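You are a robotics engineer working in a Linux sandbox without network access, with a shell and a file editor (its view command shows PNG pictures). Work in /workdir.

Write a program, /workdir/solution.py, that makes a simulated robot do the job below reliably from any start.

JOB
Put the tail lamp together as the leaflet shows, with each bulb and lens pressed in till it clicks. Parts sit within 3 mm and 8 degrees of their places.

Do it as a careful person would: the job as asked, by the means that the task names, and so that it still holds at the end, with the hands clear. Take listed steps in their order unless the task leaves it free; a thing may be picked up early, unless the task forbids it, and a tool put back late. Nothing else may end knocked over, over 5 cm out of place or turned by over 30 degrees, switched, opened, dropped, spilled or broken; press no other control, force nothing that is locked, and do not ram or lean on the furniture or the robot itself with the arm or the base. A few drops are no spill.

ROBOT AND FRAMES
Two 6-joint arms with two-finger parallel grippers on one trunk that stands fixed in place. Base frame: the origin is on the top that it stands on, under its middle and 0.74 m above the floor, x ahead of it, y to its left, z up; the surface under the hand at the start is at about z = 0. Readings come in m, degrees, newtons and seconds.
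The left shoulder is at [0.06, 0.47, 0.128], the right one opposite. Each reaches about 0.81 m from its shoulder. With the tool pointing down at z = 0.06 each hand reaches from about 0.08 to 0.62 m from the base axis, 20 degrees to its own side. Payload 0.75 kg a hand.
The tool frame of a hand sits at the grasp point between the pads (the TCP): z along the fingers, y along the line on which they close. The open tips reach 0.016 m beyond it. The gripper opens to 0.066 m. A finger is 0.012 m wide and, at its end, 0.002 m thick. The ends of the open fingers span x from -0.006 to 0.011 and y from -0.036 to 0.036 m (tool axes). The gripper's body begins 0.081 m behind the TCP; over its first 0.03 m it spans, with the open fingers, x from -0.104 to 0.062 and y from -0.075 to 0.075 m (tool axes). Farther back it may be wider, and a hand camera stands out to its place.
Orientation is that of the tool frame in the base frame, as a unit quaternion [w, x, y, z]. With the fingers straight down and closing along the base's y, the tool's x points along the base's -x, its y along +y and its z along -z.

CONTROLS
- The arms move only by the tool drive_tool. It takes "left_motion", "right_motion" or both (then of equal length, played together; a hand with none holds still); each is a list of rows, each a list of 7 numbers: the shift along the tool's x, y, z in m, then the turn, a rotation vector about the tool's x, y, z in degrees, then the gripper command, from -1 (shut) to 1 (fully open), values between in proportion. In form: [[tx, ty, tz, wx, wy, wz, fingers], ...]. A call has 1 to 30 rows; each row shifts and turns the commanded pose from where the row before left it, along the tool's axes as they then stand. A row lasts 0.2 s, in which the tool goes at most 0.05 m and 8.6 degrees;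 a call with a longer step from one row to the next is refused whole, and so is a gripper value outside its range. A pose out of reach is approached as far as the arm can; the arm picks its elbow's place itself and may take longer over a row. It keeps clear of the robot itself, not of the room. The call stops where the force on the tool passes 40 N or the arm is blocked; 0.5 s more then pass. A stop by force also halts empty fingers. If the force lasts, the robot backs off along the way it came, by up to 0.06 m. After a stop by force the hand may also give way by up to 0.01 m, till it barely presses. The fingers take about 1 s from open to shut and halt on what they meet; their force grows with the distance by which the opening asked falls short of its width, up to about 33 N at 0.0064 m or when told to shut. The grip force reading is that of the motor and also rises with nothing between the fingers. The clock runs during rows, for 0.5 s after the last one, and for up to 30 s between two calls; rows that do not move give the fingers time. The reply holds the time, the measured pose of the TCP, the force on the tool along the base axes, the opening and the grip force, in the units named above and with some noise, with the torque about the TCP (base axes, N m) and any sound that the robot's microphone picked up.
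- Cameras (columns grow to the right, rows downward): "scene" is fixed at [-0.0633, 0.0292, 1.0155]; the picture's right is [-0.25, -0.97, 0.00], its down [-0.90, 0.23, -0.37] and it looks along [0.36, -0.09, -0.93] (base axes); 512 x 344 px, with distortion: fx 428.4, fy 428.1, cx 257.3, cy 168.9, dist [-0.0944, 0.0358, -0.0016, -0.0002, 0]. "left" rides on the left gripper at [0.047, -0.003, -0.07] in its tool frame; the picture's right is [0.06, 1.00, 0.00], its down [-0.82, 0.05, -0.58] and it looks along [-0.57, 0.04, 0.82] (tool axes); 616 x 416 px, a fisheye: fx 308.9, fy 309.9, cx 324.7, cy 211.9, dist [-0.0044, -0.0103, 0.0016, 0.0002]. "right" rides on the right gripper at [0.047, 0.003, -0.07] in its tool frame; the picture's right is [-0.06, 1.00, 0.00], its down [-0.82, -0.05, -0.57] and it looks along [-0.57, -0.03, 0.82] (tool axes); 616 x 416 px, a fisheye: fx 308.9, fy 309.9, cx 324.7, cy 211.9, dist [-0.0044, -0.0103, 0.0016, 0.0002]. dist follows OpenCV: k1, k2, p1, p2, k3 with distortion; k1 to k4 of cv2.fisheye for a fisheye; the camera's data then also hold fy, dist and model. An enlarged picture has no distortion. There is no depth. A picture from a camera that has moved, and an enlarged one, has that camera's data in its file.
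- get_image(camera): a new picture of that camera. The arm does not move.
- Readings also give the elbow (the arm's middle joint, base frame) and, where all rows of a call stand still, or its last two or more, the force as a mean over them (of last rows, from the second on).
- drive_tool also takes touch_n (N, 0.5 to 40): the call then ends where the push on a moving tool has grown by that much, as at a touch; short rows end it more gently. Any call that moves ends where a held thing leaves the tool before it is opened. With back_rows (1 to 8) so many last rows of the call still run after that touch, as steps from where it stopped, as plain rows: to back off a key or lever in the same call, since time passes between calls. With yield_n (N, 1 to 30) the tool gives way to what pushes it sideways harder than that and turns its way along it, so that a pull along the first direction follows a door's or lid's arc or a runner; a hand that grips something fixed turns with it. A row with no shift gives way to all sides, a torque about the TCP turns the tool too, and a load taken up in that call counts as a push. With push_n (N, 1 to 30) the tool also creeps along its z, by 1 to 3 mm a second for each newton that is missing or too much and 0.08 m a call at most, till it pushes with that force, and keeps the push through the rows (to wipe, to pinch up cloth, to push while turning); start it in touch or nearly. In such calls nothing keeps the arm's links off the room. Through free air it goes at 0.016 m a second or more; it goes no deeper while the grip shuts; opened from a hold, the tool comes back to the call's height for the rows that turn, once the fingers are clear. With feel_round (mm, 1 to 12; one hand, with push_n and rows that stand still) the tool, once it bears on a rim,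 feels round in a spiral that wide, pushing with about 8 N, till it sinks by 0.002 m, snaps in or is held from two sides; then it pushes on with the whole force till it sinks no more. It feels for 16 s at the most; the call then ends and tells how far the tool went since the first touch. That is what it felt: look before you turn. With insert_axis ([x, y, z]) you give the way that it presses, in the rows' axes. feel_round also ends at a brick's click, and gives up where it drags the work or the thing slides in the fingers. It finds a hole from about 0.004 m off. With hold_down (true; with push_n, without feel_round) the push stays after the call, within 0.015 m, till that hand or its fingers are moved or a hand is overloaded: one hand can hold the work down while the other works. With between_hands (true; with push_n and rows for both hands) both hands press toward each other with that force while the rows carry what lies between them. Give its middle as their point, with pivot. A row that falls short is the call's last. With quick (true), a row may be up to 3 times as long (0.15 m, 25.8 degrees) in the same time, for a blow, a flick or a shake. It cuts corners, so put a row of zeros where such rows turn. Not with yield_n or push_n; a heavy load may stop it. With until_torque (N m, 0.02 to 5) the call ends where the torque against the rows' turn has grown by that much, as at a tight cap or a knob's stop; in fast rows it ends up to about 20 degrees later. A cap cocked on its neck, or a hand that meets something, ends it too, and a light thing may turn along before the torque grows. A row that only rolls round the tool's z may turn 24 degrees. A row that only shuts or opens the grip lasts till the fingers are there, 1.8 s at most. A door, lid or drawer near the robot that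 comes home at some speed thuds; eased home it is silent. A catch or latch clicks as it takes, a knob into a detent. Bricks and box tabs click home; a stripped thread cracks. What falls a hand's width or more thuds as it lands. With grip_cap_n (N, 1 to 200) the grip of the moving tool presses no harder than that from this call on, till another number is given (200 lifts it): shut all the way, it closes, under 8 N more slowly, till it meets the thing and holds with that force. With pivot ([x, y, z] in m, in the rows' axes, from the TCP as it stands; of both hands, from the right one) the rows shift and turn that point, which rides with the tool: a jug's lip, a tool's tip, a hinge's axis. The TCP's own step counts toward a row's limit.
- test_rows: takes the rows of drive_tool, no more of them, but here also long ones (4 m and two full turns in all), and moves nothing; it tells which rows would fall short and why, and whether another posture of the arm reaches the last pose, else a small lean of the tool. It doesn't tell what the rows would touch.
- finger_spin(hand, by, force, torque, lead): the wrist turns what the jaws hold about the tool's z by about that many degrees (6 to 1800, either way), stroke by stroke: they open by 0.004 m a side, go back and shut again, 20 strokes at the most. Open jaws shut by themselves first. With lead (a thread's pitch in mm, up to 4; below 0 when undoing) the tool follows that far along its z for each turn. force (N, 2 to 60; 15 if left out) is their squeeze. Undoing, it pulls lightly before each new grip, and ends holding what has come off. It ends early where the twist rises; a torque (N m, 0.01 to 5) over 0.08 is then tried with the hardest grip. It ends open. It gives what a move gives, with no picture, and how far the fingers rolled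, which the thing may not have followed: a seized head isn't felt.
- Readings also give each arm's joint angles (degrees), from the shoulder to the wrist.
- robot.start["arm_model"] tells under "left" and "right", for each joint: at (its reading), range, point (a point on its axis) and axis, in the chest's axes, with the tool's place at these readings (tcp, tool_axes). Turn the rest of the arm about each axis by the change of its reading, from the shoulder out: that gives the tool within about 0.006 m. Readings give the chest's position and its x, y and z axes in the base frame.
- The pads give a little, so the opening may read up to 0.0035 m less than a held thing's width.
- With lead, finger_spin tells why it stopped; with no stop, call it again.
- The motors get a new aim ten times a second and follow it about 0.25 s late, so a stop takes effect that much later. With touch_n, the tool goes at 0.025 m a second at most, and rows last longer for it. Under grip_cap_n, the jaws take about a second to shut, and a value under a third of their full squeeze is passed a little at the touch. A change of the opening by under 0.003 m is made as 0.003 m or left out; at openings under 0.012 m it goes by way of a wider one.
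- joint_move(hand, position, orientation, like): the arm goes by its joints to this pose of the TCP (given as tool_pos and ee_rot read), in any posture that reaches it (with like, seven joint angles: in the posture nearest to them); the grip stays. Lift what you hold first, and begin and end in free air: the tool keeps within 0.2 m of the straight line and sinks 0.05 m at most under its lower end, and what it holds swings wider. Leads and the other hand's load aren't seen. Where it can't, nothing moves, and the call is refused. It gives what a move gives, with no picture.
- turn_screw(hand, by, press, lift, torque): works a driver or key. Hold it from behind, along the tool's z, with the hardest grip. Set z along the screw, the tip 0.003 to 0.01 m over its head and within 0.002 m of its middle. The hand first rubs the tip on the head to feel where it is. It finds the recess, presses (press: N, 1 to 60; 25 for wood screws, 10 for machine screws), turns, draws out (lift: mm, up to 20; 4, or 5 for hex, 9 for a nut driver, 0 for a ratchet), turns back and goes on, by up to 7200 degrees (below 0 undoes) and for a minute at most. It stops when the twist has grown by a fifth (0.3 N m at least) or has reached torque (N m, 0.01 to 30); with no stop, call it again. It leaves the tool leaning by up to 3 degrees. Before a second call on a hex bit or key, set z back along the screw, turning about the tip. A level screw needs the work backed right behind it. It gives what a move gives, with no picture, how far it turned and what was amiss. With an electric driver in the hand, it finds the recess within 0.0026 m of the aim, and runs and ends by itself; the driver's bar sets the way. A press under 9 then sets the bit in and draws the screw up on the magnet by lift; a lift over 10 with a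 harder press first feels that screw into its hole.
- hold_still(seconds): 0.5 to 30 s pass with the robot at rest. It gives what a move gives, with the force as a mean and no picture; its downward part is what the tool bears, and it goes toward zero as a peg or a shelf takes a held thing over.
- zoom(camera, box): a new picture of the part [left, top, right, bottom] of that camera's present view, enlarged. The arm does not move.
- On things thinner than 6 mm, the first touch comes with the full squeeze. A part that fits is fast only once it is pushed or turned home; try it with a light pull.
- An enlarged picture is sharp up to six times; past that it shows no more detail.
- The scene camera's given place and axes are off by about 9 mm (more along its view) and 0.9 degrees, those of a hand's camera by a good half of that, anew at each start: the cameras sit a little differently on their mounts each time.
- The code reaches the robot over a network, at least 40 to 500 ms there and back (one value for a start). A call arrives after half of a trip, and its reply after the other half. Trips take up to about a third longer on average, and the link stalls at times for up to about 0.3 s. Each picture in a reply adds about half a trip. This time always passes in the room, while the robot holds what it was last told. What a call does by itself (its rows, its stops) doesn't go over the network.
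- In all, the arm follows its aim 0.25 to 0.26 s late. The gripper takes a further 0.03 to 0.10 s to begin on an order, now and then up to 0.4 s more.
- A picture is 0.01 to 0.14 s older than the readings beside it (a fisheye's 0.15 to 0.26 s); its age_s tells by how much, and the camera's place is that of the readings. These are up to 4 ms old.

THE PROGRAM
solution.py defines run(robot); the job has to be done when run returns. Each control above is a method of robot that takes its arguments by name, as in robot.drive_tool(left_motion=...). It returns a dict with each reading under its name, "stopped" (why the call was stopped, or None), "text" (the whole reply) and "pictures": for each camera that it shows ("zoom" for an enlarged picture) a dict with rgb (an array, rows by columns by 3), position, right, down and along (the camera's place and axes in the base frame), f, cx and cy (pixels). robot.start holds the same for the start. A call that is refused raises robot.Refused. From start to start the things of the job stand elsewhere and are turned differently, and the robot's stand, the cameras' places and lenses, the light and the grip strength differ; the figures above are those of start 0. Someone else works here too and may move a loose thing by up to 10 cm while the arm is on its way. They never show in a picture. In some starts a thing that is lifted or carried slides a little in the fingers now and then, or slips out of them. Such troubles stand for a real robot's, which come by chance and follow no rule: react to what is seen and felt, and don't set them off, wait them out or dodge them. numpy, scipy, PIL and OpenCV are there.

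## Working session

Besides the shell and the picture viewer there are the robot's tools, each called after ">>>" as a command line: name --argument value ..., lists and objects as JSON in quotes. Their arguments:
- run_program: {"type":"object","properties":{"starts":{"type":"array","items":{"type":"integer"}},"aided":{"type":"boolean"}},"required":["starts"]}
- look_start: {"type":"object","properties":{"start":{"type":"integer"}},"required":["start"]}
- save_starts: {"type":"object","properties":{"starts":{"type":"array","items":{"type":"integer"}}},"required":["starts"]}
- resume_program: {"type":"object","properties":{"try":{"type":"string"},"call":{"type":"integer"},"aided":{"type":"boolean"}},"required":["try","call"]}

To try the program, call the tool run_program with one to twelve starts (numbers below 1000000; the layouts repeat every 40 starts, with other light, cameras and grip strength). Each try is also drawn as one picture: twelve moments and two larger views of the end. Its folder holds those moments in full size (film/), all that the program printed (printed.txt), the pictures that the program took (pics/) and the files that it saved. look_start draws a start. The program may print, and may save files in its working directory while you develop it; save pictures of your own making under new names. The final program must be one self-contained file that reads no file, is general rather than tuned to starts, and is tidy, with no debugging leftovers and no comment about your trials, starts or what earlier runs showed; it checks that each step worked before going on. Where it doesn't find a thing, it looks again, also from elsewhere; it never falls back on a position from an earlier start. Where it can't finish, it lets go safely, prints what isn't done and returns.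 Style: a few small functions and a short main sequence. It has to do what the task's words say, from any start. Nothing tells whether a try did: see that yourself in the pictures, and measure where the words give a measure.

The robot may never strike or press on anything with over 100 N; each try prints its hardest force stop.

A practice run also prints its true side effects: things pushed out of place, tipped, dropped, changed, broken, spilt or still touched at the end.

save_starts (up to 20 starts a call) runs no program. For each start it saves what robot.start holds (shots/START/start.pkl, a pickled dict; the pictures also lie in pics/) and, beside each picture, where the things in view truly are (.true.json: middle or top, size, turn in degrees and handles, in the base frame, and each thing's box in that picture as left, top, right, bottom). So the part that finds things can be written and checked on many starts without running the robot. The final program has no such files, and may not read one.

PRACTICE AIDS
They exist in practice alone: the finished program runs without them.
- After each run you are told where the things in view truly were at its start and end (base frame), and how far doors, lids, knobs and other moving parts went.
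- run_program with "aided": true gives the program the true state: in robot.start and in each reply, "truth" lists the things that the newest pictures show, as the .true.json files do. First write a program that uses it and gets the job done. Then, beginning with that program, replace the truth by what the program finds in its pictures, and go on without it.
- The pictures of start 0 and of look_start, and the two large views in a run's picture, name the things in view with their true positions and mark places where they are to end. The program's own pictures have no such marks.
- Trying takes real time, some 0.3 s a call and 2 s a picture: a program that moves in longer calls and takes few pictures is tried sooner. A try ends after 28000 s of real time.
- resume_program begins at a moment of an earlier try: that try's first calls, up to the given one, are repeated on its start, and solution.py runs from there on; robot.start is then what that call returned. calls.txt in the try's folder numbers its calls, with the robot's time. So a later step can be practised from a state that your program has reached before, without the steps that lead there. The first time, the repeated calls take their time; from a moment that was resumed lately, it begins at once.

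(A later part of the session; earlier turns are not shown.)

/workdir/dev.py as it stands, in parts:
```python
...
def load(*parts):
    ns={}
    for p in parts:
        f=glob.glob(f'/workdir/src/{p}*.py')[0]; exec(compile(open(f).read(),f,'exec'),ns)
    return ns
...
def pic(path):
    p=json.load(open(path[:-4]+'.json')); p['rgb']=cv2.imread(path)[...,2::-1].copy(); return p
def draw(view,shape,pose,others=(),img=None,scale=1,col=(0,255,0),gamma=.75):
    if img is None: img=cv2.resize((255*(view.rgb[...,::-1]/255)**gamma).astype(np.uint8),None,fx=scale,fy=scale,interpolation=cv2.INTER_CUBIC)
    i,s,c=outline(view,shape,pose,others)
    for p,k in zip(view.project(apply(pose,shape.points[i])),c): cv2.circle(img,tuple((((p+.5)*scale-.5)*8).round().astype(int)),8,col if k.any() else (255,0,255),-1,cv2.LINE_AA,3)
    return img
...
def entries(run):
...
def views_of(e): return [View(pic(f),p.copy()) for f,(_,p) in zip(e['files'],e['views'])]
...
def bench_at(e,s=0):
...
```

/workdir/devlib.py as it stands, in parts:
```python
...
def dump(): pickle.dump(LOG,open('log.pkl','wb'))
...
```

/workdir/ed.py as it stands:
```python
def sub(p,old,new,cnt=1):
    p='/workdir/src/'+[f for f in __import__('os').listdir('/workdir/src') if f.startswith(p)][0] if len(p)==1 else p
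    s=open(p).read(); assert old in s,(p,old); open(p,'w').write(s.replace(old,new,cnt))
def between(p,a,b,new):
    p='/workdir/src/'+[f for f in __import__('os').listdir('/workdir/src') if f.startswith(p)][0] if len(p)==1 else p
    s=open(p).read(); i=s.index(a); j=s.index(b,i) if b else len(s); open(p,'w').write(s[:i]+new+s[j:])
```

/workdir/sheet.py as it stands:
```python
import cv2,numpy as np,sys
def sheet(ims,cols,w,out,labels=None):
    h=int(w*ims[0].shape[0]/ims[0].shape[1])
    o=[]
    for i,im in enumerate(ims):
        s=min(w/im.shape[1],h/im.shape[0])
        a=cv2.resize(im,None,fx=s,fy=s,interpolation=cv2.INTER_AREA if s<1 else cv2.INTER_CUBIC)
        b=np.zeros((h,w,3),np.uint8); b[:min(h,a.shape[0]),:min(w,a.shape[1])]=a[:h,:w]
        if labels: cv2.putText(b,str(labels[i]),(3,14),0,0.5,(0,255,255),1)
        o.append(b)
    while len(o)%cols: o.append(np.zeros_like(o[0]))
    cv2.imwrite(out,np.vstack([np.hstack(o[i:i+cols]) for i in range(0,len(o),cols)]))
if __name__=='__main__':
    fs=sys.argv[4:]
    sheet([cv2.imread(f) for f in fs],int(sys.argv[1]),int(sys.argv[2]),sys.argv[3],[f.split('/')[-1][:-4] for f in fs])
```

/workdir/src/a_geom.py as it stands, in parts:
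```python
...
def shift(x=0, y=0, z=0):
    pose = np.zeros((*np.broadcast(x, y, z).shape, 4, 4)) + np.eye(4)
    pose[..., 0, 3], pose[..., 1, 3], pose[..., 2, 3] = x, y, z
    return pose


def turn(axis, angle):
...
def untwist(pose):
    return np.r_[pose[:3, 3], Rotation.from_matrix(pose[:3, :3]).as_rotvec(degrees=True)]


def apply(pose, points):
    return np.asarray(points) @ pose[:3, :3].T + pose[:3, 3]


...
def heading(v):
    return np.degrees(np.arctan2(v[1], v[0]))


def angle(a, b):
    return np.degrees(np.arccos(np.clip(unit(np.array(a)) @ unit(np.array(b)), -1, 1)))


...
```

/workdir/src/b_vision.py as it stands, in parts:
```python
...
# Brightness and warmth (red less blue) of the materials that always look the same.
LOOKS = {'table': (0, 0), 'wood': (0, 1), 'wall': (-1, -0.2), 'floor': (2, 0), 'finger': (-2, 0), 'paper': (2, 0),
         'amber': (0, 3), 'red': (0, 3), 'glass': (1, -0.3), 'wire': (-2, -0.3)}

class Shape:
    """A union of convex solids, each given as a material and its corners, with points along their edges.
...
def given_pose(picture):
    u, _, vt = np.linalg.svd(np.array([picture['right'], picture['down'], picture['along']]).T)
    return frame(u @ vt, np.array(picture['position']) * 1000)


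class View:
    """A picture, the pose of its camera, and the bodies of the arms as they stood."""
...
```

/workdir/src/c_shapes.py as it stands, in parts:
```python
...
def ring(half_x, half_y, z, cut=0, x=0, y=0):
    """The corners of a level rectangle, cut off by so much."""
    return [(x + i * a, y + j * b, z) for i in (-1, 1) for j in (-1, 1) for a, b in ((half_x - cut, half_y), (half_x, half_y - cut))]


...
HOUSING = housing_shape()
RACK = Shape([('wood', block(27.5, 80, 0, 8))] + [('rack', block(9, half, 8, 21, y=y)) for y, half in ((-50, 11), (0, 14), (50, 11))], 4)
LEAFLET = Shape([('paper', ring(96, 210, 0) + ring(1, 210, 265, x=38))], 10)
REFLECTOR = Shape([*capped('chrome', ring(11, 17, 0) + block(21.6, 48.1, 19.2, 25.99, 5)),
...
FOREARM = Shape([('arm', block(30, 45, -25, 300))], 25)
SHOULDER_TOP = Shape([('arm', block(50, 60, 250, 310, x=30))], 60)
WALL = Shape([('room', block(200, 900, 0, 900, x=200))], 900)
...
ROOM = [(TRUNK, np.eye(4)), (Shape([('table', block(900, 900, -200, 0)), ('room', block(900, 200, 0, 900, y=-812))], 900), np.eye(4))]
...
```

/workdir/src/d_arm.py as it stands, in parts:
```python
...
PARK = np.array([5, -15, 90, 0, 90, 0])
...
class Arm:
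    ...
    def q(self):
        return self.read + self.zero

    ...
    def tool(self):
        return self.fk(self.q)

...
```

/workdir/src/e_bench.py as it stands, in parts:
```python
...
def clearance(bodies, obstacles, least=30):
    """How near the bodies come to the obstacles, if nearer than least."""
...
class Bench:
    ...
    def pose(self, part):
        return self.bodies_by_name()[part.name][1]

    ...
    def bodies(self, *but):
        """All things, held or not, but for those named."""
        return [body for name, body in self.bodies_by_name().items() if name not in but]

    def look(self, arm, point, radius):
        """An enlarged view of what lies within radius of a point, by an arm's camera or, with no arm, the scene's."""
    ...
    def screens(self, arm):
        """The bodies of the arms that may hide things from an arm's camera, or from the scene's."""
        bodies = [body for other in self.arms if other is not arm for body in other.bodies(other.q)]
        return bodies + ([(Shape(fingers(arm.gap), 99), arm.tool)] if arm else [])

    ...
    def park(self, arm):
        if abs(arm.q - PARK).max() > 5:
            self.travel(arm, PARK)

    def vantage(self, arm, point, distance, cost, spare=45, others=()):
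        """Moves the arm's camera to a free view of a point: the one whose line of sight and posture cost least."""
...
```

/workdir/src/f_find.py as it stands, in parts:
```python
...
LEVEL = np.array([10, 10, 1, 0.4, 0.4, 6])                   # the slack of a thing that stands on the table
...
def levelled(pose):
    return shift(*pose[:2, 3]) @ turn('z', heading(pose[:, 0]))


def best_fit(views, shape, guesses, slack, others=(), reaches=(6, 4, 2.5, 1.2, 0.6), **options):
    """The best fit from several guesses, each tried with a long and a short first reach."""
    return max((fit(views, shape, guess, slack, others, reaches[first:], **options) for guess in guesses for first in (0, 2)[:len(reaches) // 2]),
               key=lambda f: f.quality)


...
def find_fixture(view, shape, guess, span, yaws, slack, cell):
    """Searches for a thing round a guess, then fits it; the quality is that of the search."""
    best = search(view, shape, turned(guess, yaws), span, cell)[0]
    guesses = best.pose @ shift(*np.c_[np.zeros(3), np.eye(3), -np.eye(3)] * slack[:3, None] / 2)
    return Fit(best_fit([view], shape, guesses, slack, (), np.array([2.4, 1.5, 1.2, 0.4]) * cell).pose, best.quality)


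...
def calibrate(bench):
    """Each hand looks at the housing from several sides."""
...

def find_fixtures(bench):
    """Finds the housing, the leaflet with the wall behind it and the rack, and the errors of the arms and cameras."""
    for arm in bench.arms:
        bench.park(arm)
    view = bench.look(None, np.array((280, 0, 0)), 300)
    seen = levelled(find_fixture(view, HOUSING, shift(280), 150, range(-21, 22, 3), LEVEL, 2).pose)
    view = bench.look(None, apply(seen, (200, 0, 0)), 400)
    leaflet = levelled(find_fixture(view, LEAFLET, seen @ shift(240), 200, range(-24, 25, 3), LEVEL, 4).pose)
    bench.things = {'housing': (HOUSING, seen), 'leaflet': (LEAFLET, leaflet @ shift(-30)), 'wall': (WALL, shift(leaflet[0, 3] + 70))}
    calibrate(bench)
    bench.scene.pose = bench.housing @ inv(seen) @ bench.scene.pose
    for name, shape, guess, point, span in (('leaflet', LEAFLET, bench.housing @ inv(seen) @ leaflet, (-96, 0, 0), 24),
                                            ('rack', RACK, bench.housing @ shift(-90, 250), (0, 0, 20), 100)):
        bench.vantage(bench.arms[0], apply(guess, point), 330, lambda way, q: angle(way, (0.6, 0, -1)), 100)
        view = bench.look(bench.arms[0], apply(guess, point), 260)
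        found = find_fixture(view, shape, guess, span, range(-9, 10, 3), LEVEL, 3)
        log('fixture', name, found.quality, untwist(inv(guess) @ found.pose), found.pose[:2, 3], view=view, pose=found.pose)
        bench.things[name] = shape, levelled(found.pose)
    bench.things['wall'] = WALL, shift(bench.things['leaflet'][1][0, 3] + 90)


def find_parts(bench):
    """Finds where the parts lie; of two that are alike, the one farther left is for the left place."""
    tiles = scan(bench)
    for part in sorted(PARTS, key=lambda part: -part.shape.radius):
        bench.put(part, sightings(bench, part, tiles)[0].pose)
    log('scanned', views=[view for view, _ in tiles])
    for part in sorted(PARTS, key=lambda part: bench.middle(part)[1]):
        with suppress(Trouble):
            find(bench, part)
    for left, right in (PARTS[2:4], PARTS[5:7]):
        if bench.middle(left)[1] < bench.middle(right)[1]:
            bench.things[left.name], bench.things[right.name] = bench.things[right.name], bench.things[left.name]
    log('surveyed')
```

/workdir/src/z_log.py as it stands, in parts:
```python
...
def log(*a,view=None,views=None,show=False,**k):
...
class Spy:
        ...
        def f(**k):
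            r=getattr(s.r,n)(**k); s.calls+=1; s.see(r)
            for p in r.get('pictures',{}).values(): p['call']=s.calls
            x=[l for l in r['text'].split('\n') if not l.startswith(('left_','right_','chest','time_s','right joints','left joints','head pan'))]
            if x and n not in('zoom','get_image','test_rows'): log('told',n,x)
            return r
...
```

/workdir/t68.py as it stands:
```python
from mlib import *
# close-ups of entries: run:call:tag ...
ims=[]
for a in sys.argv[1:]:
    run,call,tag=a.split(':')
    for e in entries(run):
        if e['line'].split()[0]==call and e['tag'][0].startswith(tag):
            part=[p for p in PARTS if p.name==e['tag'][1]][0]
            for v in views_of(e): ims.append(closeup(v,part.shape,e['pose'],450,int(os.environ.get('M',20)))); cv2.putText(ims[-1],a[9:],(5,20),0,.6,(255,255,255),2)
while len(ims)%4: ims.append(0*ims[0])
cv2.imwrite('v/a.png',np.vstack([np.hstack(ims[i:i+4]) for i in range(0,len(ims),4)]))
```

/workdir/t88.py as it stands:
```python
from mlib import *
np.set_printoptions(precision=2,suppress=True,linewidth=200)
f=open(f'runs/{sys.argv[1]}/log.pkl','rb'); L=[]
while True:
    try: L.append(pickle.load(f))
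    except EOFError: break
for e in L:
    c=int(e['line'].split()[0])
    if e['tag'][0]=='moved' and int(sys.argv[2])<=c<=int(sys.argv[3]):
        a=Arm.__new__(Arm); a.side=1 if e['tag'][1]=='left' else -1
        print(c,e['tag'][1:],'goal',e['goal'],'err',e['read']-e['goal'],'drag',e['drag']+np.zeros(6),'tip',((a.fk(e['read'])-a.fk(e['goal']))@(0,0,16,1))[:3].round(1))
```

```bash
cd /workdir && cat > t93.py <<'E'
from mlib import *
ims=[]
for run in sys.argv[1:]:
    L=entries(run); e=[e for e in L if e['tag'][:2]==('fixture','leaflet')][0]
    v=views_of(e)[0]; im=cv2.resize(draw(v,LEAFLET,e['pose']),(480,480))
    zs=sorted(f for f in glob.glob(f'runs/{run}/pics/*_zoom.png'))
    sc=[f for f in zs if abs(json.load(open(f[:-3]+'json'))['position'][2]-1)<.1][1]
    im2=cv2.resize(cv2.imread(sc),(480,480)); cv2.putText(im2,run[4:],(5,20),0,.6,(255,255,255),2)
    ims.append(np.vstack([im2,im]))
cv2.imwrite('v/a.png',np.hstack(ims))
E
python3 t93.py 040_start2026 035_start35 037_start1025 036_start11
```

```text
Traceback (most recent call last):
  File "/workdir/t93.py", line 7, in <module>
    sc=[f for f in zs if abs(json.load(open(f[:-3]+'json'))['position'][2]-1)<.1][1]
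       ~~~~~~~~~~~~~~~~~~~~~~~~~~~~~~~~~~~~~~~~~~~~~~~~~~~~~~~~~~~~~~~~~~~~~~~~~~^^^
IndexError: list index out of range
```

View /workdir/v/a.png

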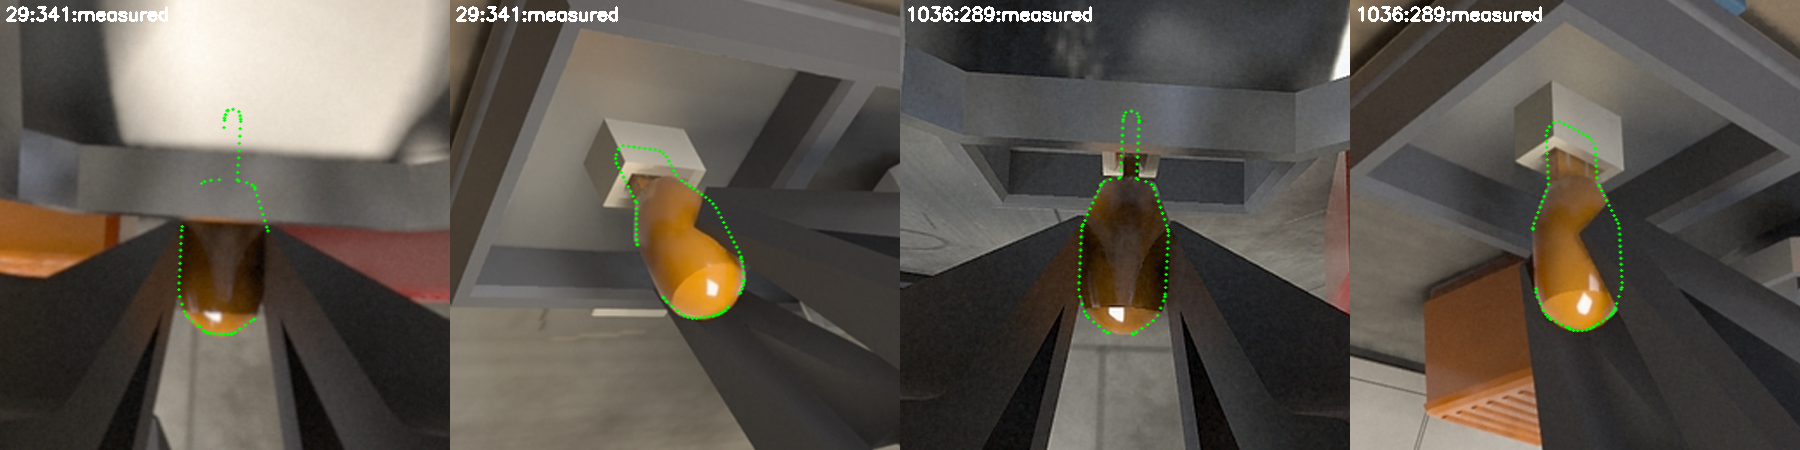

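```bash
cd /workdir && ls runs/040_start2026/pics | sed -n 7,30p | tr '\n' ' '; cat runs/040_start2026/pics/008_zoom.json | cut -c1-400; head -12 runs/040_start2026/calls.txt; grep -n "def entries" -A22 dev.py; grep -n "def views_of" -A4 dev.py
```

```text
003_zoom.json 003_zoom.png 007_zoom.json 007_zoom.png 008_zoom.json 008_zoom.png 010_zoom.json 010_zoom.png 014_zoom.json 014_zoom.png 018_zoom.json 018_zoom.png 021_zoom.json 021_zoom.png 026_zoom.json 026_zoom.png 029_zoom.json 029_zoom.png 034_zoom.json 034_zoom.png 038_zoom.json 038_zoom.png 041_zoom.json 041_zoom.png {"position": [0.0057, 0.7504, 0.4943], "right": [-0.986, -0.1668, 0.0], "down": [-0.0727, 0.4296, -0.9001], "along": [0.1501, -0.8875, -0.4357], "f": 519.3, "cx": 333.1, "cy": 125.1, "age_s": 0.104}
1 0.8 s joint_move
2 4.3 s drive_tool
3 4.4 s zoom
4 7.6 s joint_move
5 10.4 s drive_tool
6 10.4 s zoom
7 12.8 s zoom
8 16.8 s zoom
9 18.9 s joint_move
10 22.5 s drive_tool
11 22.6 s zoom
12 28.0 s joint_move
63:def entries(run):
64-    run=run if run.startswith('/') else '/workdir/runs/'+run
65-    calls=[int(l.split()[0]) for l in open(run+'/calls.txt') if l.split()[-1]=='zoom']
66-    files=dict(zip(calls,sorted(glob.glob(run+'/pics/*_zoom.png'),key=lambda p:int(os.path.basename(p).split('_')[0]))))
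67-    f=open(run+'/log.pkl','rb'); L=[]
68-    try:
69-        while 1: L.append(pickle.load(f))
70-    except EOFError: pass
71-    if isinstance(L[0],list): L=L[0]
72-    for e in L: e['files']=[files.get(c) for c,_ in e['views']]
73-    return L
74-def views_of(e): return [View(pic(f),p.copy()) for f,(_,p) in zip(e['files'],e['views'])]
75-def closeup(v,S,pose,size=400,margin=8,others=()):
76-    p=apply(pose,S.middle); c=v.project(p); r=v.scale(p)*(S.radius+margin); k=size/2/r
77-    M=np.array([[k,0,size/2-c[0]*k],[0,k,size/2-c[1]*k]])
78-    im=cv2.warpAffine((255*(v.rgb[...,::-1]/255)**.8).astype(np.uint8),M,(size,size),flags=cv2.INTER_CUBIC)
79-    i,s,ch=outline(v,S,pose,others)
80-    for q,kk in zip(v.project(apply(pose,S.points[i])),ch): cv2.circle(im,tuple(((M@np.r_[q,1])*8).round().astype(int)),8,(0,255,0) if kk.any() else (255,0,255),-1,cv2.LINE_AA,3)
81-    return im
82-def bench_at(e,s=0):
83-    class R: pass
84-    r=R(); r.start=pickle.load(open(f'/workdir/shots/{s}/start.pkl','rb')); b=Bench(r); NS['log']=lambda *a,**k:None
85-    SH={'wall':WALL,'housing':HOUSING,'rack':RACK,'leaflet':LEAFLET,**{p.name:p.shape for p in PARTS}}
74:def views_of(e): return [View(pic(f),p.copy()) for f,(_,p) in zip(e['files'],e['views'])]
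75-def closeup(v,S,pose,size=400,margin=8,others=()):
76-    p=apply(pose,S.middle); c=v.project(p); r=v.scale(p)*(S.radius+margin); k=size/2/r
77-    M=np.array([[k,0,size/2-c[0]*k],[0,k,size/2-c[1]*k]])
78-    im=cv2.warpAffine((255*(v.rgb[...,::-1]/255)**.8).astype(np.uint8),M,(size,size),flags=cv2.INTER_CUBIC)
```

```bash
cd /workdir && sed -i "s/sc=\[f for f in zs if .*/sc=zs[3]/" t93.py && python3 t93.py 040_start2026 035_start35 037_start1025 036_start11
```

```text
(no output)
```

View /workdir/v/a.png

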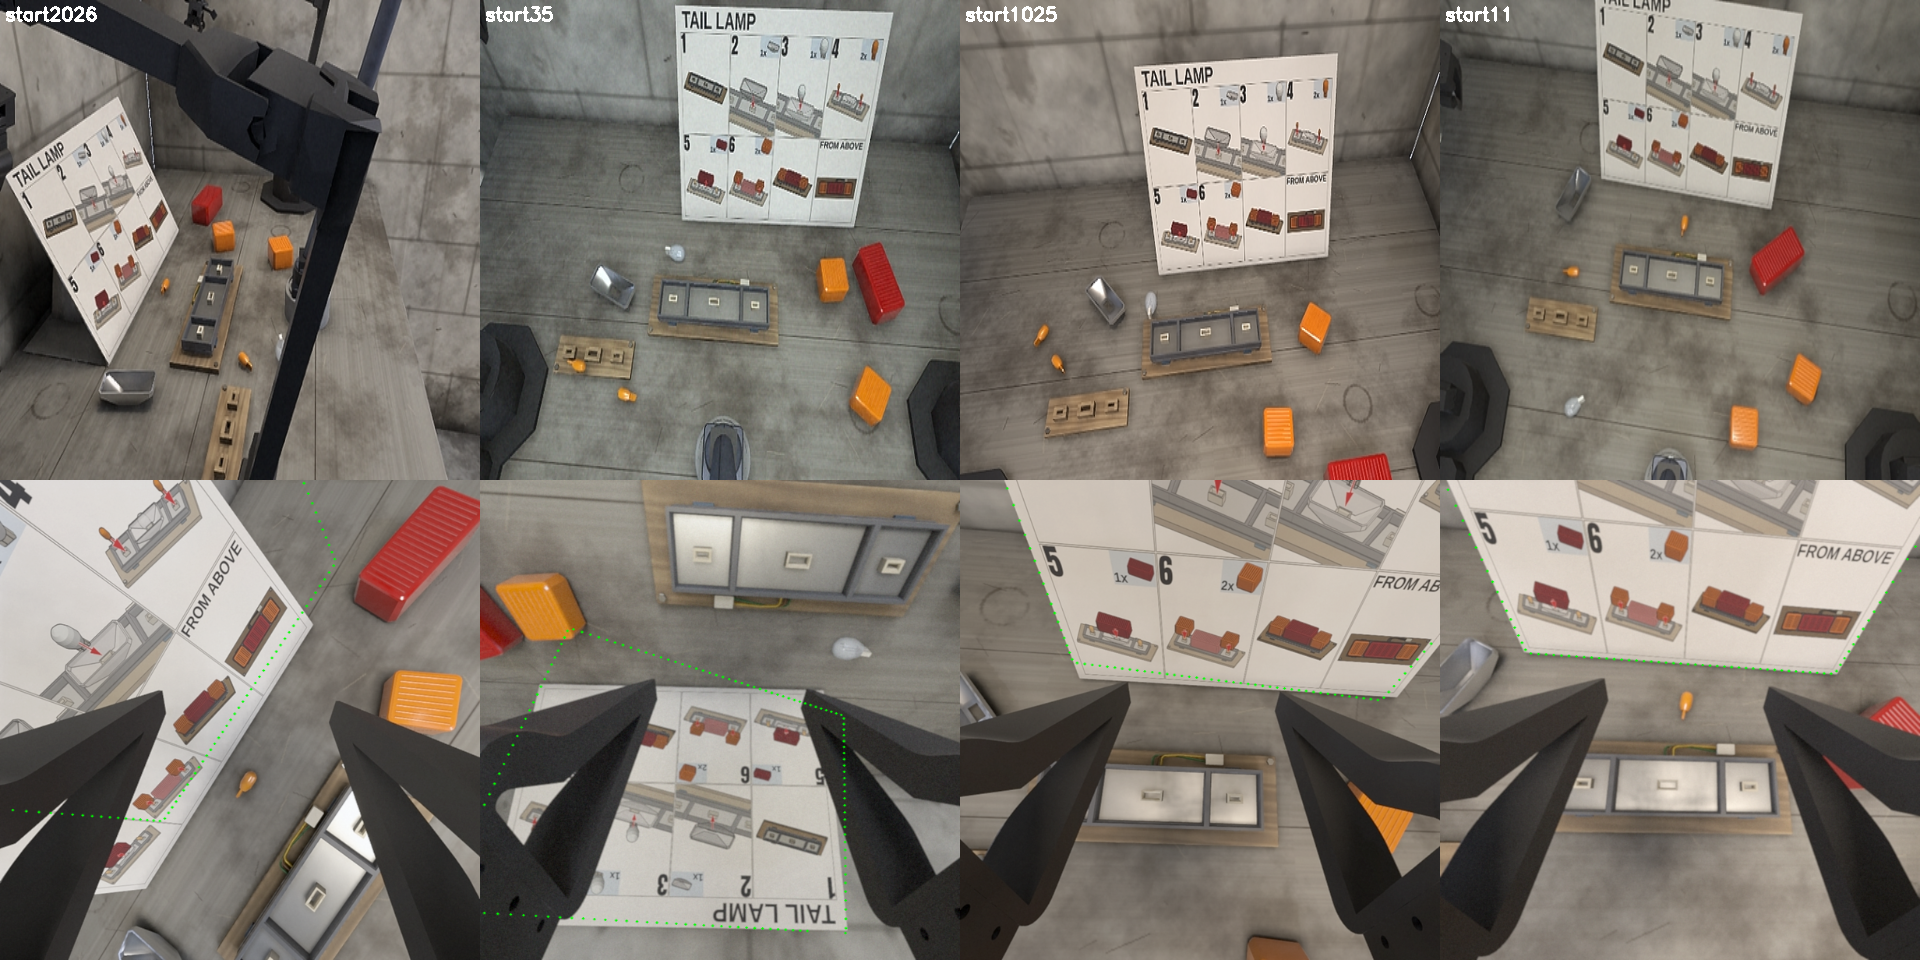

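```bash
cd /workdir && cat > t94.py <<'E'
from mlib import *
from multiprocessing import Pool
TR={}
for f in glob.glob('shots/*/**/*.true.json',recursive=True):
    j=json.load(open(f)); j=j if isinstance(j,list) else j.get('things',j)
    for t in j:
        if t['name']=='leaflet': TR[int(f.split('/')[1])%40]=t
def case(run):
    L=entries(run); E=[e for e in L if e['tag'][:2]==('fixture','leaflet')]
    if not E: return
    e=E[0]; t=TR.get(int(run.split('start')[1])%40)
    if t is None: return
    zs=sorted(glob.glob(f'runs/{run}/pics/*_zoom.png')); b=bench_at(e,3)
    S=json.load(open(f'runs/{run}/pics/000_scene.json')); P=given_pose(S)
    parked=[body for a in b.arms for body in a.bodies(PARK,66)]
    h=View(pic(zs[2]),P,parked); seen=levelled(find_fixture(h,HOUSING,shift(280),150,range(-21,22,3),LEVEL,2).pose)
    hand=views_of(e)[0]; hand.arms=b.screens(b.arms[0])
    return dict(run=run,scene=View(pic(zs[3]),P,parked),seen=seen,hand=hand,housing=e['things']['housing'],true=shift(*np.array(t['centre'][:2])*1000)@turn('z',t['yaw']+90),old=e['pose'],things=e['things'])
if __name__=='__main__':
    print(len(TR),TR[26])
    runs=[r[5:] for r in sorted(glob.glob('runs/03[3-7]_*')+glob.glob('runs/040_*'))]
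    with Pool(2) as p: C=[c for c in p.map(case,runs,1) if c]
    for c in C:
        for k in('scene','hand'): c[k]=dict(vars(c[k]),arms=[(({id(FOREARM):'F',id(SHOULDER_TOP):'S'}.get(id(s)) or s.__dict__),T) for s,T in c[k].arms])
    pickle.dump(C,open('/tmp/leaf.pkl','wb')); print(len(C),len(runs))
E
time python3 t94.py 2>&1 | tail -5
```

```text
       [  0.  ,   0.  ,   1.  ,   0.  ],
       [  0.  ,   0.  ,   0.  ,   1.  ]]), 'leaflet': array([[  1.  ,  -0.  ,   0.  , 454.93],
       [  0.  ,   1.  ,   0.  ,   5.31],
       [  0.  ,   0.  ,   1.  ,   0.  ],
       [  0.  ,   0.  ,   0.  ,   1.  ]])}}]'. Reason: 'PicklingError("Can't pickle <class 'View'>: attribute lookup View on builtins failed")'
real	2m43.978s
user	5m17.069s
sys	0m4.953s
```

```bash
cd /workdir && python3 - <<'E'
s=open('t94.py').read()
s=s[:s.index("    hand=views_of(e)[0]")]+'''    return dict(run=run,scene=(zs[3],P),seen=seen,hand=(e['files'][0],e['views'][0][1]),e={k:e[k] for k in('things','arms','zeros','mounts') if k in e},housing=e['things']['housing'],true=shift(*np.array(t['centre'][:2])*1000)@turn('z',t['yaw']+90),old=e['pose'])
if __name__=='__main__':
    print(len(TR),TR[26])
    runs=[r[5:] for r in sorted(glob.glob('runs/03[3-7]_*')+glob.glob('runs/040_*'))]
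    with Pool(2) as p: C=[c for c in p.map(case,runs,1) if c]
    pickle.dump(C,open('/tmp/leaf.pkl','wb')); print(len(C),len(runs))
'''
open('t94.py','w').write(s)
E
time python3 t94.py 2>&1 | tail -5 | cut -c1-400
```

```text
40 {'name': 'leaflet', 'centre': [0.478, -0.024, 0.133], 'size': [0.42, 0.193, 0.265], 'yaw': -91.0, 'tilt': 0, 'foot_top_z': [0.0, 0.265], 'box': [-13, 126, 551, 471]}
72 72
real	2m50.350s
user	5m28.142s
sys	0m4.172s
```

```bash
cd /workdir && cat > t95.py <<'E'
from mlib import *
from multiprocessing import Pool
C=pickle.load(open('/tmp/leaf.pkl','rb'))
def prep(c):
    b=bench_at(c['e'],3); parked=[body for a in b.arms for body in a.bodies(PARK,66)]
    scene=View(pic(c['scene'][0]),c['scene'][1],parked); hand=View(pic(c['hand'][0]),c['hand'][1],b.screens(b.arms[0]))
    H=c['housing']; th=shift(*(np.round((H[:2,3]-(15,30))/50)*50+(15,30))); return b,scene,hand,H@inv(th)@c['true']
def err(true,pose):
    d=inv(true)@pose; return np.r_[d[:2,3],heading(d[:,0])]
NS['LOOKS']['stand']=(-2,0)
NEW=Shape([('paper', ring(1, 210, 0, x=-95) + ring(1, 210, 265, x=38)), ('stand', ring(94, 208, 0, x=2) + ring(1, 208, 262, x=40))], 10)
SHEET=Shape([('paper', ring(1, 210, 0, x=-95) + ring(1, 210, 265, x=38))], 10)
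def one(n):
    c=C[n]; b,scene,hand,true=prep(c); fix=c['housing']@inv(c['seen']); out=[err(true,c['old'])]; t=time.time()
    for S in (LEAFLET,NEW,SHEET):
        f=find_fixture(scene,S,c['seen']@shift(240),200,range(-24,25,3),LEVEL,4); out.append(err(true,fix@levelled(f.pose)))
    return c['run'],c['scene'][1][:3,3],out,time.time()-t
if __name__=='__main__':
  with Pool(2) as p: R=p.map(one,range(len(C)),1)
  np.set_printoptions(precision=0,suppress=True,linewidth=200)
  for run,eye,out,t in R:
    if max(norm(o[:2]) for o in out)>22: print(run[2:],eye,*out)
  A=abs(np.array([r[2] for r in R])); print(np.percentile(A,50,0),np.percentile(A,90,0),A.max(0),sep='\n'); print(np.array([r[2] for r in R]).mean(0))
E
time python3 t95.py
```

```text
4_start35 [-90.   4. 638.] [-21.  40. -23.] [-36.  18. -28.] [-19.  14. -27.] [ 34.  13. -27.]
5_start35 [-90.   4. 638.] [-18.  36. -19.] [-26.  31. -25.] [ 31.  24. -27.] [  7.  23. -25.]
7_start1025 [-83.  -9. 645.] [10.  7. -4.] [ 29.  16. -21.] [20.  3. -2.] [21.  3. -2.]
0_start2026 [  6. 750. 494.] [ 27. -89.  -2.] [ 2. -2.  0.] [ 2. 21.  0.] [13.  2.  0.]
0_start2034 [-264. -459.  737.] [9. 4. 0.] [39. 22. -0.] [ 9. -6. -0.] [10. -8. -2.]
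[[6. 3. 0.]
 [5. 2. 0.]
 [5. 2. 0.]
 [7. 2. 0.]]
[[12.  8.  1.]
 [16.  8.  1.]
 [12.  6.  1.]
 [14.  7.  1.]]
[[27. 89. 23.]
 [39. 31. 28.]
 [31. 24. 27.]
 [34. 23. 27.]]
[[ 6.  0. -1.]
 [ 6.  1. -1.]
 [ 6.  1. -0.]
 [ 8.  1. -1.]]
real	2m31.600s
user	4m53.158s
sys	0m5.836s
```

```bash
cd /workdir && cat > t96.py <<'E'
from t95 import *
def one(n):
    c=C[n]; b,scene,hand,true=prep(c); fix=c['housing']@inv(c['seen']); true=true@shift(6); out=[err(true,c['old'])]; t=time.time(); Q=[]
    fs=[find_fixture(scene,NEW,c['seen']@shift(260,y),90,range(-15,16,3),LEVEL,4) for y in (-120,0,120)]
    f=max(fs,key=lambda f:f.quality); g=fix@levelled(f.pose); out.append(err(true,g)); Q.append(f.quality); t1=time.time()-t
    scene.pose=fix@scene.pose
    f=best_fit([hand,scene],NEW,[g],LEVEL,(),(12,8,5,2.5),play=5); out.append(err(true,f.pose)); Q.append(f.quality)
    f=best_fit([hand],NEW,[g],LEVEL,(),(12,8,5,2.5),play=5); out.append(err(true,f.pose)); Q.append(f.quality)
    return c['run'],c['scene'][1][:3,3],out,Q,t1
if __name__=='__main__':
  with Pool(2) as p: R=p.map(one,range(len(C)),1)
  np.set_printoptions(precision=0,suppress=True,linewidth=200)
  for run,eye,out,Q,t in R:
    if max(norm(o[:2]) for o in out)>12 or min(Q)<.5: print(run[2:],eye,*out,*['%.2f'%q for q in Q],round(t))
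  A=abs(np.array([r[2] for r in R])); print(np.percentile(A,50,0),np.percentile(A,90,0),A.max(0),sep='\n'); print(np.array([r[2] for r in R]).mean(0))
E
time python3 t96.py
```

```text
3_start14 [ -12.   84. 1044.] [ 4. -2. -0.] [-3. -1. -0.] [-4.  2. -0.] [-4.  3. -0.] 0.70 0.48 0.63 4
3_start17 [-166.  532.  859.] [ 6.  0. -0.] [15. -1.  0.] [ 6.  0. -0.] [ 6. -0. -0.] 0.53 0.44 0.49 5
3_start25 [ -65.  182. 1036.] [ 0.  2. -1.] [9. 7. 0.] [-0.  2. -0.] [-0.  2. -1.] 0.64 0.39 0.47 3
3_start26 [-93. -17. 637.] [-3. -9.  0.] [ 5. -2.  0.] [ 5. -3.  0.] [ 4.  3. -0.] 0.64 0.38 0.64 4
3_start27 [-149.    7. 1007.] [ 7. -0. -0.] [ 2. -3. -0.] [-2. -3. -0.] [-2. -5. -0.] 0.91 0.49 0.45 4
3_start28 [  69. -222.  990.] [2. 5. 1.] [ 1. -3. -1.] [ 0. -3. -1.] [ 2. -5.  2.] 0.87 0.45 0.57 4
3_start30 [  -3.  -72. 1049.] [-3.  1.  0.] [-3. -3.  0.] [-3.  0.  0.] [-3.  0.  0.] 0.69 0.43 0.51 4
3_start31 [-204.  -87. 1290.] [-1. -2.  0.] [10. -2. -0.] [ 7. -5. -0.] [ 7. -5. -0.] 0.82 0.41 0.38 4
3_start7 [-96.  -7. 633.] [-4. -1.  0.] [3. 8. 1.] [6. 4. 0.] [6. 5. 0.] 0.74 0.46 0.51 3
3_start8 [  74.  410. 1025.] [6. 0. 0.] [ 2. -2.  0.] [-4.  0.  0.] [ 6. -3.  1.] 0.75 0.44 0.52 4
4_start14 [ -12.   84. 1044.] [-4.  3. -0.] [-3. -0. -0.] [-5.  3. -0.] [-5.  3. -0.] 0.69 0.49 0.60 4
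4_start26 [-93. -17. 637.] [-6. -1.  0.] [ 6. -2.  0.] [ 4. -5.  0.] [4. 5. 0.] 0.64 0.47 0.64 4
4_start33 [-141. -164. 1062.] [-3.  2.  0.] [ 8. 14. -0.] [5. 9. 0.] [5. 8. 0.] 0.57 0.39 0.61 4
4_start35 [-90.   4. 638.] [-27.  40. -23.] [ 1.  4. -0.] [ 9.  1. -0.] [-1. -2. -1.] 0.66 0.50 0.71 4
4_start37 [  39.  245. 1034.] [-2. -3.  0.] [-3.  0.  0.] [-2. -3.  1.] [ 5. -2.  4.] 0.66 0.44 0.56 4
4_start39 [-197. -434.  872.] [-4.  0.  0.] [11. 11.  0.] [6. 7. 0.] [6. 8. 0.] 0.66 0.39 0.49 5
5_start26 [-93. -17. 637.] [-1.  8. -4.] [ 6. -3.  0.] [ 2. -4.  0.] [-0. -1. -5.] 0.64 0.46 0.63 4
5_start35 [-90.   4. 638.] [-24.  36. -19.] [1. 6. 0.] [ 9.  3. -0.] [-2. -1. -0.] 0.64 0.50 0.73 4
5_start4 [-106.  -98.  994.] [  1. -10.   4.] [-4. -0.  0.] [-2. -4. -0.] [ 5. -7.  0.] 0.95 0.47 0.58 3
5_start6 [  -9.   83. 1022.] [-0.  1.  2.] [7. 6. 0.] [ 5.  5. -0.] [ 5.  5. -0.] 0.69 0.50 0.66 4
6_start11 [-72. -32. 972.] [-4. -0.  0.] [-3. -2.  0.] [-4. -1.  0.] [-3. -0.  0.] 0.81 0.50 0.62 3
6_start13 [-90.   4. 638.] [-2.  5. -0.] [ 3.  1. -1.] [9. 2. 0.] [ 2. -0. -4.] 0.85 0.50 0.62 4
6_start15 [-118.  200. 1024.] [-5. -3.  0.] [ 7. -1.  0.] [ 3. -2. -0.] [-5. -0.  0.] 0.77 0.45 0.50 4
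6_start16 [ -89.  115. 1019.] [-4. -2.  0.] [-3.  5.  0.] [5. 2. 0.] [-4. -1.  0.] 0.67 0.45 0.62 4
6_start17 [-166.  532.  859.] [-3.  2. -0.] [17. -2.  0.] [ 6. -1. -0.] [ 6. -1. -0.] 0.53 0.38 0.47 4
6_start19 [-144.  -81. 1012.] [5. 5. 0.] [-3. -1. -0.] [-4.  2.  0.] [ 5. -2.  0.] 0.79 0.48 0.56 4
6_start20 [  61.  235. 1005.] [-4.  1. -0.] [ 3. -4. -1.] [-5. -0. -0.] [ 4. -6. -0.] 0.78 0.42 0.52 4
6_start29 [  17.  -69. 1020.] [2. 5. 1.] [-1.  3. -0.] [-2.  4. -0.] [-1.  7. -0.] 0.87 0.49 0.63 4
6_start8 [  74.  410. 1025.] [ 7. -0.  0.] [ 2. -2.  0.] [ 6. -2.  1.] [ 7. -3.  1.] 0.76 0.43 0.53 4
7_start1022 [ -98.  174. 1102.] [ 6. -3. -0.] [ 9. -0.  0.] [ 6. -2. -0.] [ 6.  4. -0.] 0.81 0.47 0.53 4
7_start1024 [  47.  146. 1107.] [6. 7. 1.] [ 9. -0.  0.] [ 7. -2.  0.] [14.  1.  0.] 0.79 0.37 0.42 4
7_start1025 [-83.  -9. 645.] [ 4.  7. -4.] [14.  2. -1.] [ 3.  1. -0.] [ 2.  5. -4.] 0.82 0.48 0.48 4
7_start1028 [-130. -105.  961.] [-5. -1.  0.] [ 0. -4. -0.] [ 5. -3. -0.] [ 5. -3. -0.] 0.77 0.47 0.54 3
7_start1030 [ -95. -222. 1009.] [6. 3. 0.] [ 1.  3. -0.] [6. 3. 0.] [6. 3. 0.] 0.87 0.48 0.53 3
7_start1031 [-122. -464.  782.] [6. 8. 0.] [10. -4. -1.] [ 6. -6.  0.] [ 6. -6.  0.] 0.57 0.40 0.53 5
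7_start1033 [  17. -218. 1092.] [-6.  0.  0.] [ 6.  2. -0.] [-5. -0.  0.] [0. 4. 2.] 0.60 0.46 0.61 4
7_start1036 [ -92.   68. 1024.] [-4.  2.  0.] [ 2. -1.  0.] [-3. -0.  0.] [-4. -2.  0.] 0.83 0.48 0.50 3
7_start1037 [  63.  221. 1044.] [-4. -0.  1.] [11.  3.  1.] [8. 3. 1.] [ 0. -4.  2.] 0.67 0.44 0.56 4
7_start1039 [-113. -157. 1008.] [ 5. -4.  0.] [ 5. -2. -0.] [ 5. -4.  0.] [ 5. -4.  0.] 0.82 0.43 0.55 3
0_start2003 [-88.   2. 640.] [4. 5. 0.] [12.  6.  1.] [4. 5. 0.] [4. 6. 0.] 0.68 0.55 0.66 3
0_start2010 [  66.  280. 1042.] [-3. -4.  0.] [-2.  0.  0.] [-4. -1.  0.] [-4. -2.  0.] 0.71 0.46 0.60 4
0_start2014 [ -89.   66. 1025.] [ 5. -9. -0.] [-1.  0. -0.] [-5. -2. -0.] [-5. -2. -0.] 0.56 0.50 0.65 3
0_start2015 [-132.  -28. 1044.] [ 4. -4.  0.] [-4. -1. -0.] [-3. -3.  0.] [5. 1. 0.] 0.95 0.52 0.50 3
0_start2016 [-86. -20. 644.] [5. 5. 0.] [-1. -1. -0.] [ 5. -3.  0.] [5. 4. 0.] 0.63 0.47 0.59 3
0_start2026 [  6. 750. 494.] [ 21. -89.  -2.] [7. 5. 1.] [2. 9. 0.] [2. 9. 0.] 0.58 0.46 0.54 4
0_start2030 [ -54.  250. 1002.] [ 6. -5.  0.] [5. 1. 0.] [ 7.  0. -0.] [-3.  1.  0.] 0.76 0.42 0.52 3
0_start2031 [-241. -501.  669.] [7. 8. 0.] [10.  4.  1.] [7. 8. 0.] [ 7.  8. -0.] 0.55 0.43 0.43 4
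0_start2034 [-264. -459.  737.] [3. 4. 0.] [31. -3. -1.] [28. -4. -1.] [33. -2.  0.] 0.43 0.25 0.21 4
0_start2035 [ -34. -101. 1045.] [-2.  0. -0.] [ 3.  2. -0.] [ 6.  2. -0.] [ 5.  5. -0.] 0.83 0.42 0.51 3
[[4. 3. 0.]
 [4. 2. 0.]
 [4. 3. 0.]
 [4. 3. 0.]]
[[ 6.  8.  1.]
 [10.  6.  1.]
 [ 7.  5.  0.]
 [ 6.  7.  1.]]
[[27. 89. 23.]
 [31. 14.  1.]
 [28.  9.  1.]
 [33.  9.  5.]]
[[-0.  0. -1.]
 [ 4.  1.  0.]
 [ 2.  0.  0.]
 [ 2.  1. -0.]]
real	2m29.150s
user	4m53.473s
sys	0m1.080s
```

```bash
cd /workdir && cat > t97.py <<'E'
from t95 import *
def one(n):
    c=C[n]; b,scene,hand,true=prep(c); fix=c['housing']@inv(c['seen']); true=true@shift(2); out=[]; t=time.time(); Q=[]
    fs=[find_fixture(scene,NEW,c['seen']@shift(260,y),90,range(-15,16,3),LEVEL,4) for y in (-120,0,120)]
    f=max(fs,key=lambda f:f.quality); g=fix@levelled(f.pose); out.append(err(true,g))
    scene.pose=fix@scene.pose
    f=best_fit([hand,scene],NEW,g@shift((-30,-15,0,15)),LEVEL,(),(12,8,5,2.5),play=5); out.append(err(true,f.pose)); Q.append(f.quality)
    f=best_fit([hand],NEW,g@shift((-30,-15,0,15)),LEVEL,(),(12,8,5,2.5),play=5); out.append(err(true,f.pose)); Q.append(f.quality)
    f=find_fixture(hand,NEW,g,24,range(-3,4,3),LEVEL,3); out.append(err(true,f.pose)); Q.append(f.quality)
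    return c['run'],c['scene'][1][:3,3],out,Q,time.time()-t
if __name__=='__main__':
  with Pool(2) as p: R=p.map(one,range(len(C)),1)
  np.set_printoptions(precision=0,suppress=True,linewidth=200)
  for run,eye,out,Q,t in R:
    if max(norm(o[:2]) for o in out[1:])>13: print(run[2:],eye,*out,*['%.2f'%q for q in Q],round(t))
  A=abs(np.array([r[2] for r in R])); print(np.percentile(A,50,0),np.percentile(A,90,0),A.max(0),sep='\n'); print(np.array([r[2] for r in R]).mean(0))
E
time python3 t97.py
```

```text
3_start17 [-166.  532.  859.] [19. -1.  0.] [10.  0. -0.] [10. -0. -0.] [10.  9. -0.] 0.44 0.50 0.45 7
3_start24 [  -2.  141. 1101.] [1. 1. 0.] [1. 4. 0.] [15.  7. -5.] [10.  9.  0.] 0.52 0.68 0.36 6
3_start26 [-93. -17. 637.] [ 9. -2.  0.] [18. -2.  0.] [ 8.  3. -0.] [ 7.  5. -0.] 0.43 0.64 0.34 6
3_start31 [-204.  -87. 1290.] [14. -2. -0.] [11. -8. -0.] [11.  1. -0.] [10.  6.  0.] 0.43 0.39 0.50 6
4_start32 [-102. -106. 1085.] [9. 1. 0.] [14.  0.  0.] [14.  0. -0.] [14.  0. -0.] 0.57 0.74 0.23 6
4_start35 [-90.   4. 638.] [ 5.  4. -0.] [13.  1. -0.] [ 3. -2. -1.] [13. -0. -0.] 0.50 0.71 0.27 6
6_start18 [  57. -124. 1057.] [12.  0.  1.] [16.  2.  0.] [-1.  2. -0.] [-1.  1. -0.] 0.52 0.71 0.20 6
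7_start1024 [  47.  146. 1107.] [13. -0.  0.] [18.  1.  0.] [23.  7. -3.] [10.  6.  1.] 0.39 0.47 0.33 6
0_start2031 [-241. -501.  669.] [14.  4.  1.] [11.  8.  0.] [12.  9. -0.] [11. -4.  0.] 0.43 0.47 0.58 6
[[7. 2. 0.]
 [6. 2. 0.]
 [3. 3. 0.]
 [7. 3. 0.]]
[[14.  6.  1.]
 [12.  6.  0.]
 [10.  6.  1.]
 [10.  6.  0.]]
[[35. 14.  1.]
 [18.  9.  1.]
 [23.  9.  5.]
 [14.  9.  2.]]
[[ 8.  1.  0.]
 [ 6.  1.  0.]
 [ 5.  1. -0.]
 [ 5.  1.  0.]]
real	3m37.139s
user	7m5.352s
sys	0m2.520s
```

```bash
cd /workdir && python3 - <<'E'
from ed import *
sub('b',"'paper': (2, 0),\n         'amber'","'paper': (2, 0),\n         'stand': (-2, 0), 'amber'")
sub('c',"LEAFLET = Shape([('paper', ring(96, 210, 0) + ring(1, 210, 265, x=38))], 10)","LEAFLET = Shape([('paper', ring(1, 210, 0, x=-95) + ring(1, 210, 265, x=38)), ('stand', ring(94, 208, 0, x=2) + ring(1, 208, 262, x=40))], 10)")
between('f',"def find_fixtures(","def find_parts(",'''def refine_fixture(bench, shape, guess, point, span, yaws):
    """Looks at a point of a thing that stands on the table with the left hand's camera; gives the thing's shape and pose."""
    bench.vantage(bench.arms[0], apply(guess, point), 330, lambda way, q: angle(way, (0.6, 0, -1)), 100)
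    view = bench.look(bench.arms[0], apply(guess, point), 260)
    found = find_fixture(view, shape, guess, span, yaws, LEVEL, 3)
    log('fixture', 'rack' if shape is RACK else 'leaflet', found.quality, untwist(inv(guess) @ found.pose), found.pose[:2, 3], view=view, pose=found.pose)
    return shape, levelled(found.pose)


def find_fixtures(bench):
    """Finds the housing, the leaflet with the wall behind it and the rack, and the errors of the arms and cameras."""
    for arm in bench.arms:
        bench.park(arm)
    view = bench.look(None, np.array((280, 0, 0)), 300)
    seen = levelled(find_fixture(view, HOUSING, shift(280), 150, range(-21, 22, 3), LEVEL, 2).pose)
    view = bench.look(None, apply(seen, (200, 0, 0)), 400)
    fits = [find_fixture(view, LEAFLET, seen @ shift(260, y), 90, range(-15, 16, 3), LEVEL, 4) for y in (-120, 0, 120)]
    leaflet = levelled(max(fits, key=lambda f: f.quality).pose)
    bench.things = {'housing': (HOUSING, seen), 'leaflet': (LEAFLET, leaflet @ shift(-30)), 'wall': (WALL, shift(leaflet[0, 3] + 70))}
    calibrate(bench)
    correction = bench.housing @ inv(seen)
    bench.scene.pose = correction @ bench.scene.pose
    bench.things['leaflet'] = refine_fixture(bench, LEAFLET, correction @ leaflet, (-96, 0, 0), 24, (-3, 0, 3))
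    bench.things['wall'] = WALL, shift(bench.things['leaflet'][1][0, 3] + 90)
    bench.things['rack'] = refine_fixture(bench, RACK, bench.housing @ shift(-90, 250), (0, 0, 20), 100, range(-9, 10, 3))


''')
E
python3 t88.py 040_start2014 309 320; python3 t68.py 040_start2014:312:measured 040_start2014:315:measured; python3 - <<'E'
from mlib import *
for e in entries('040_start2014'):
    if e['line'].split()[0] in('313','317') :
        b=bench_at(e,3); print(e['line'][:100]); a=b.arms[1]; print(a.q.round(),a.tool[:3,3].round(),a.tool[:3,2].round(2),a.tool[:3,0].round(2),a.zero.round(1))
        for n,body in b.things.items(): print(' ',n,[round(clearance([x],[body],40),1) for x in a.bodies(a.q)],end=';')
        o=b.arms[0]; print('other',round(clearance(a.bodies(a.q),o.bodies(o.q),60)),'room',round(clearance(a.bodies(a.q),ROOM,60)))
E
```

```text
309 ('right', 0) goal [ 50.98  55.21  37.59  19.16 114.35  41.52] err [ 0.04 -0.03  0.69 -0.05 -0.33 -0.14] drag [-1.  1.  1. -1. -1. -1.] tip [-1.1 -0.8 -2.8]
310 ('right', 0) goal [ 50.98  55.21  37.59  19.16 114.35  41.52] err [-0.02  0.08 -0.16  0.01 -0.12  0.1 ] drag [-1.  1.  1. -1. -1. -1.] tip [ 0.6  0.6 -0.2]
313 ('right', 2) goal [ 51.2   56.36  37.76  18.34 113.47  39.6 ] err [ 0.18 -0.49  0.88 -0.5  -0.62 -0.12] drag [ 1.  1.  1. -1. -1. -1.] tip [-0.5 -0.3 -0.5]
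318 ('left', 0) goal [ 72.72  11.95  99.26 -29.96  36.53  46.33] err [ 0.01 -0.11 -0.23 -0.    0.11 -0.17] drag [-1. -1. -1.  1.  1. -1.] tip [ 0.3 -0.7  2.4]
319 ('right', 0) goal [ 49.86  63.15  10.84  22.29 126.95  47.61] err [ 0.04 -4.48  4.48 -0.53 -5.06 -1.18] drag [-0.15 -1.   -1.    1.    1.    1.  ] tip [ 4.7 10.  16.9]Traceback (most recent call last):
  File "<stdin>", line 4, in <module>
  File "/workdir/dev.py", line 86, in bench_at
    b.things={n:(SH[n],T) for n,T in e['things'].items()}
                                     ~^^^^^^^^^^
KeyError: 'things'
```

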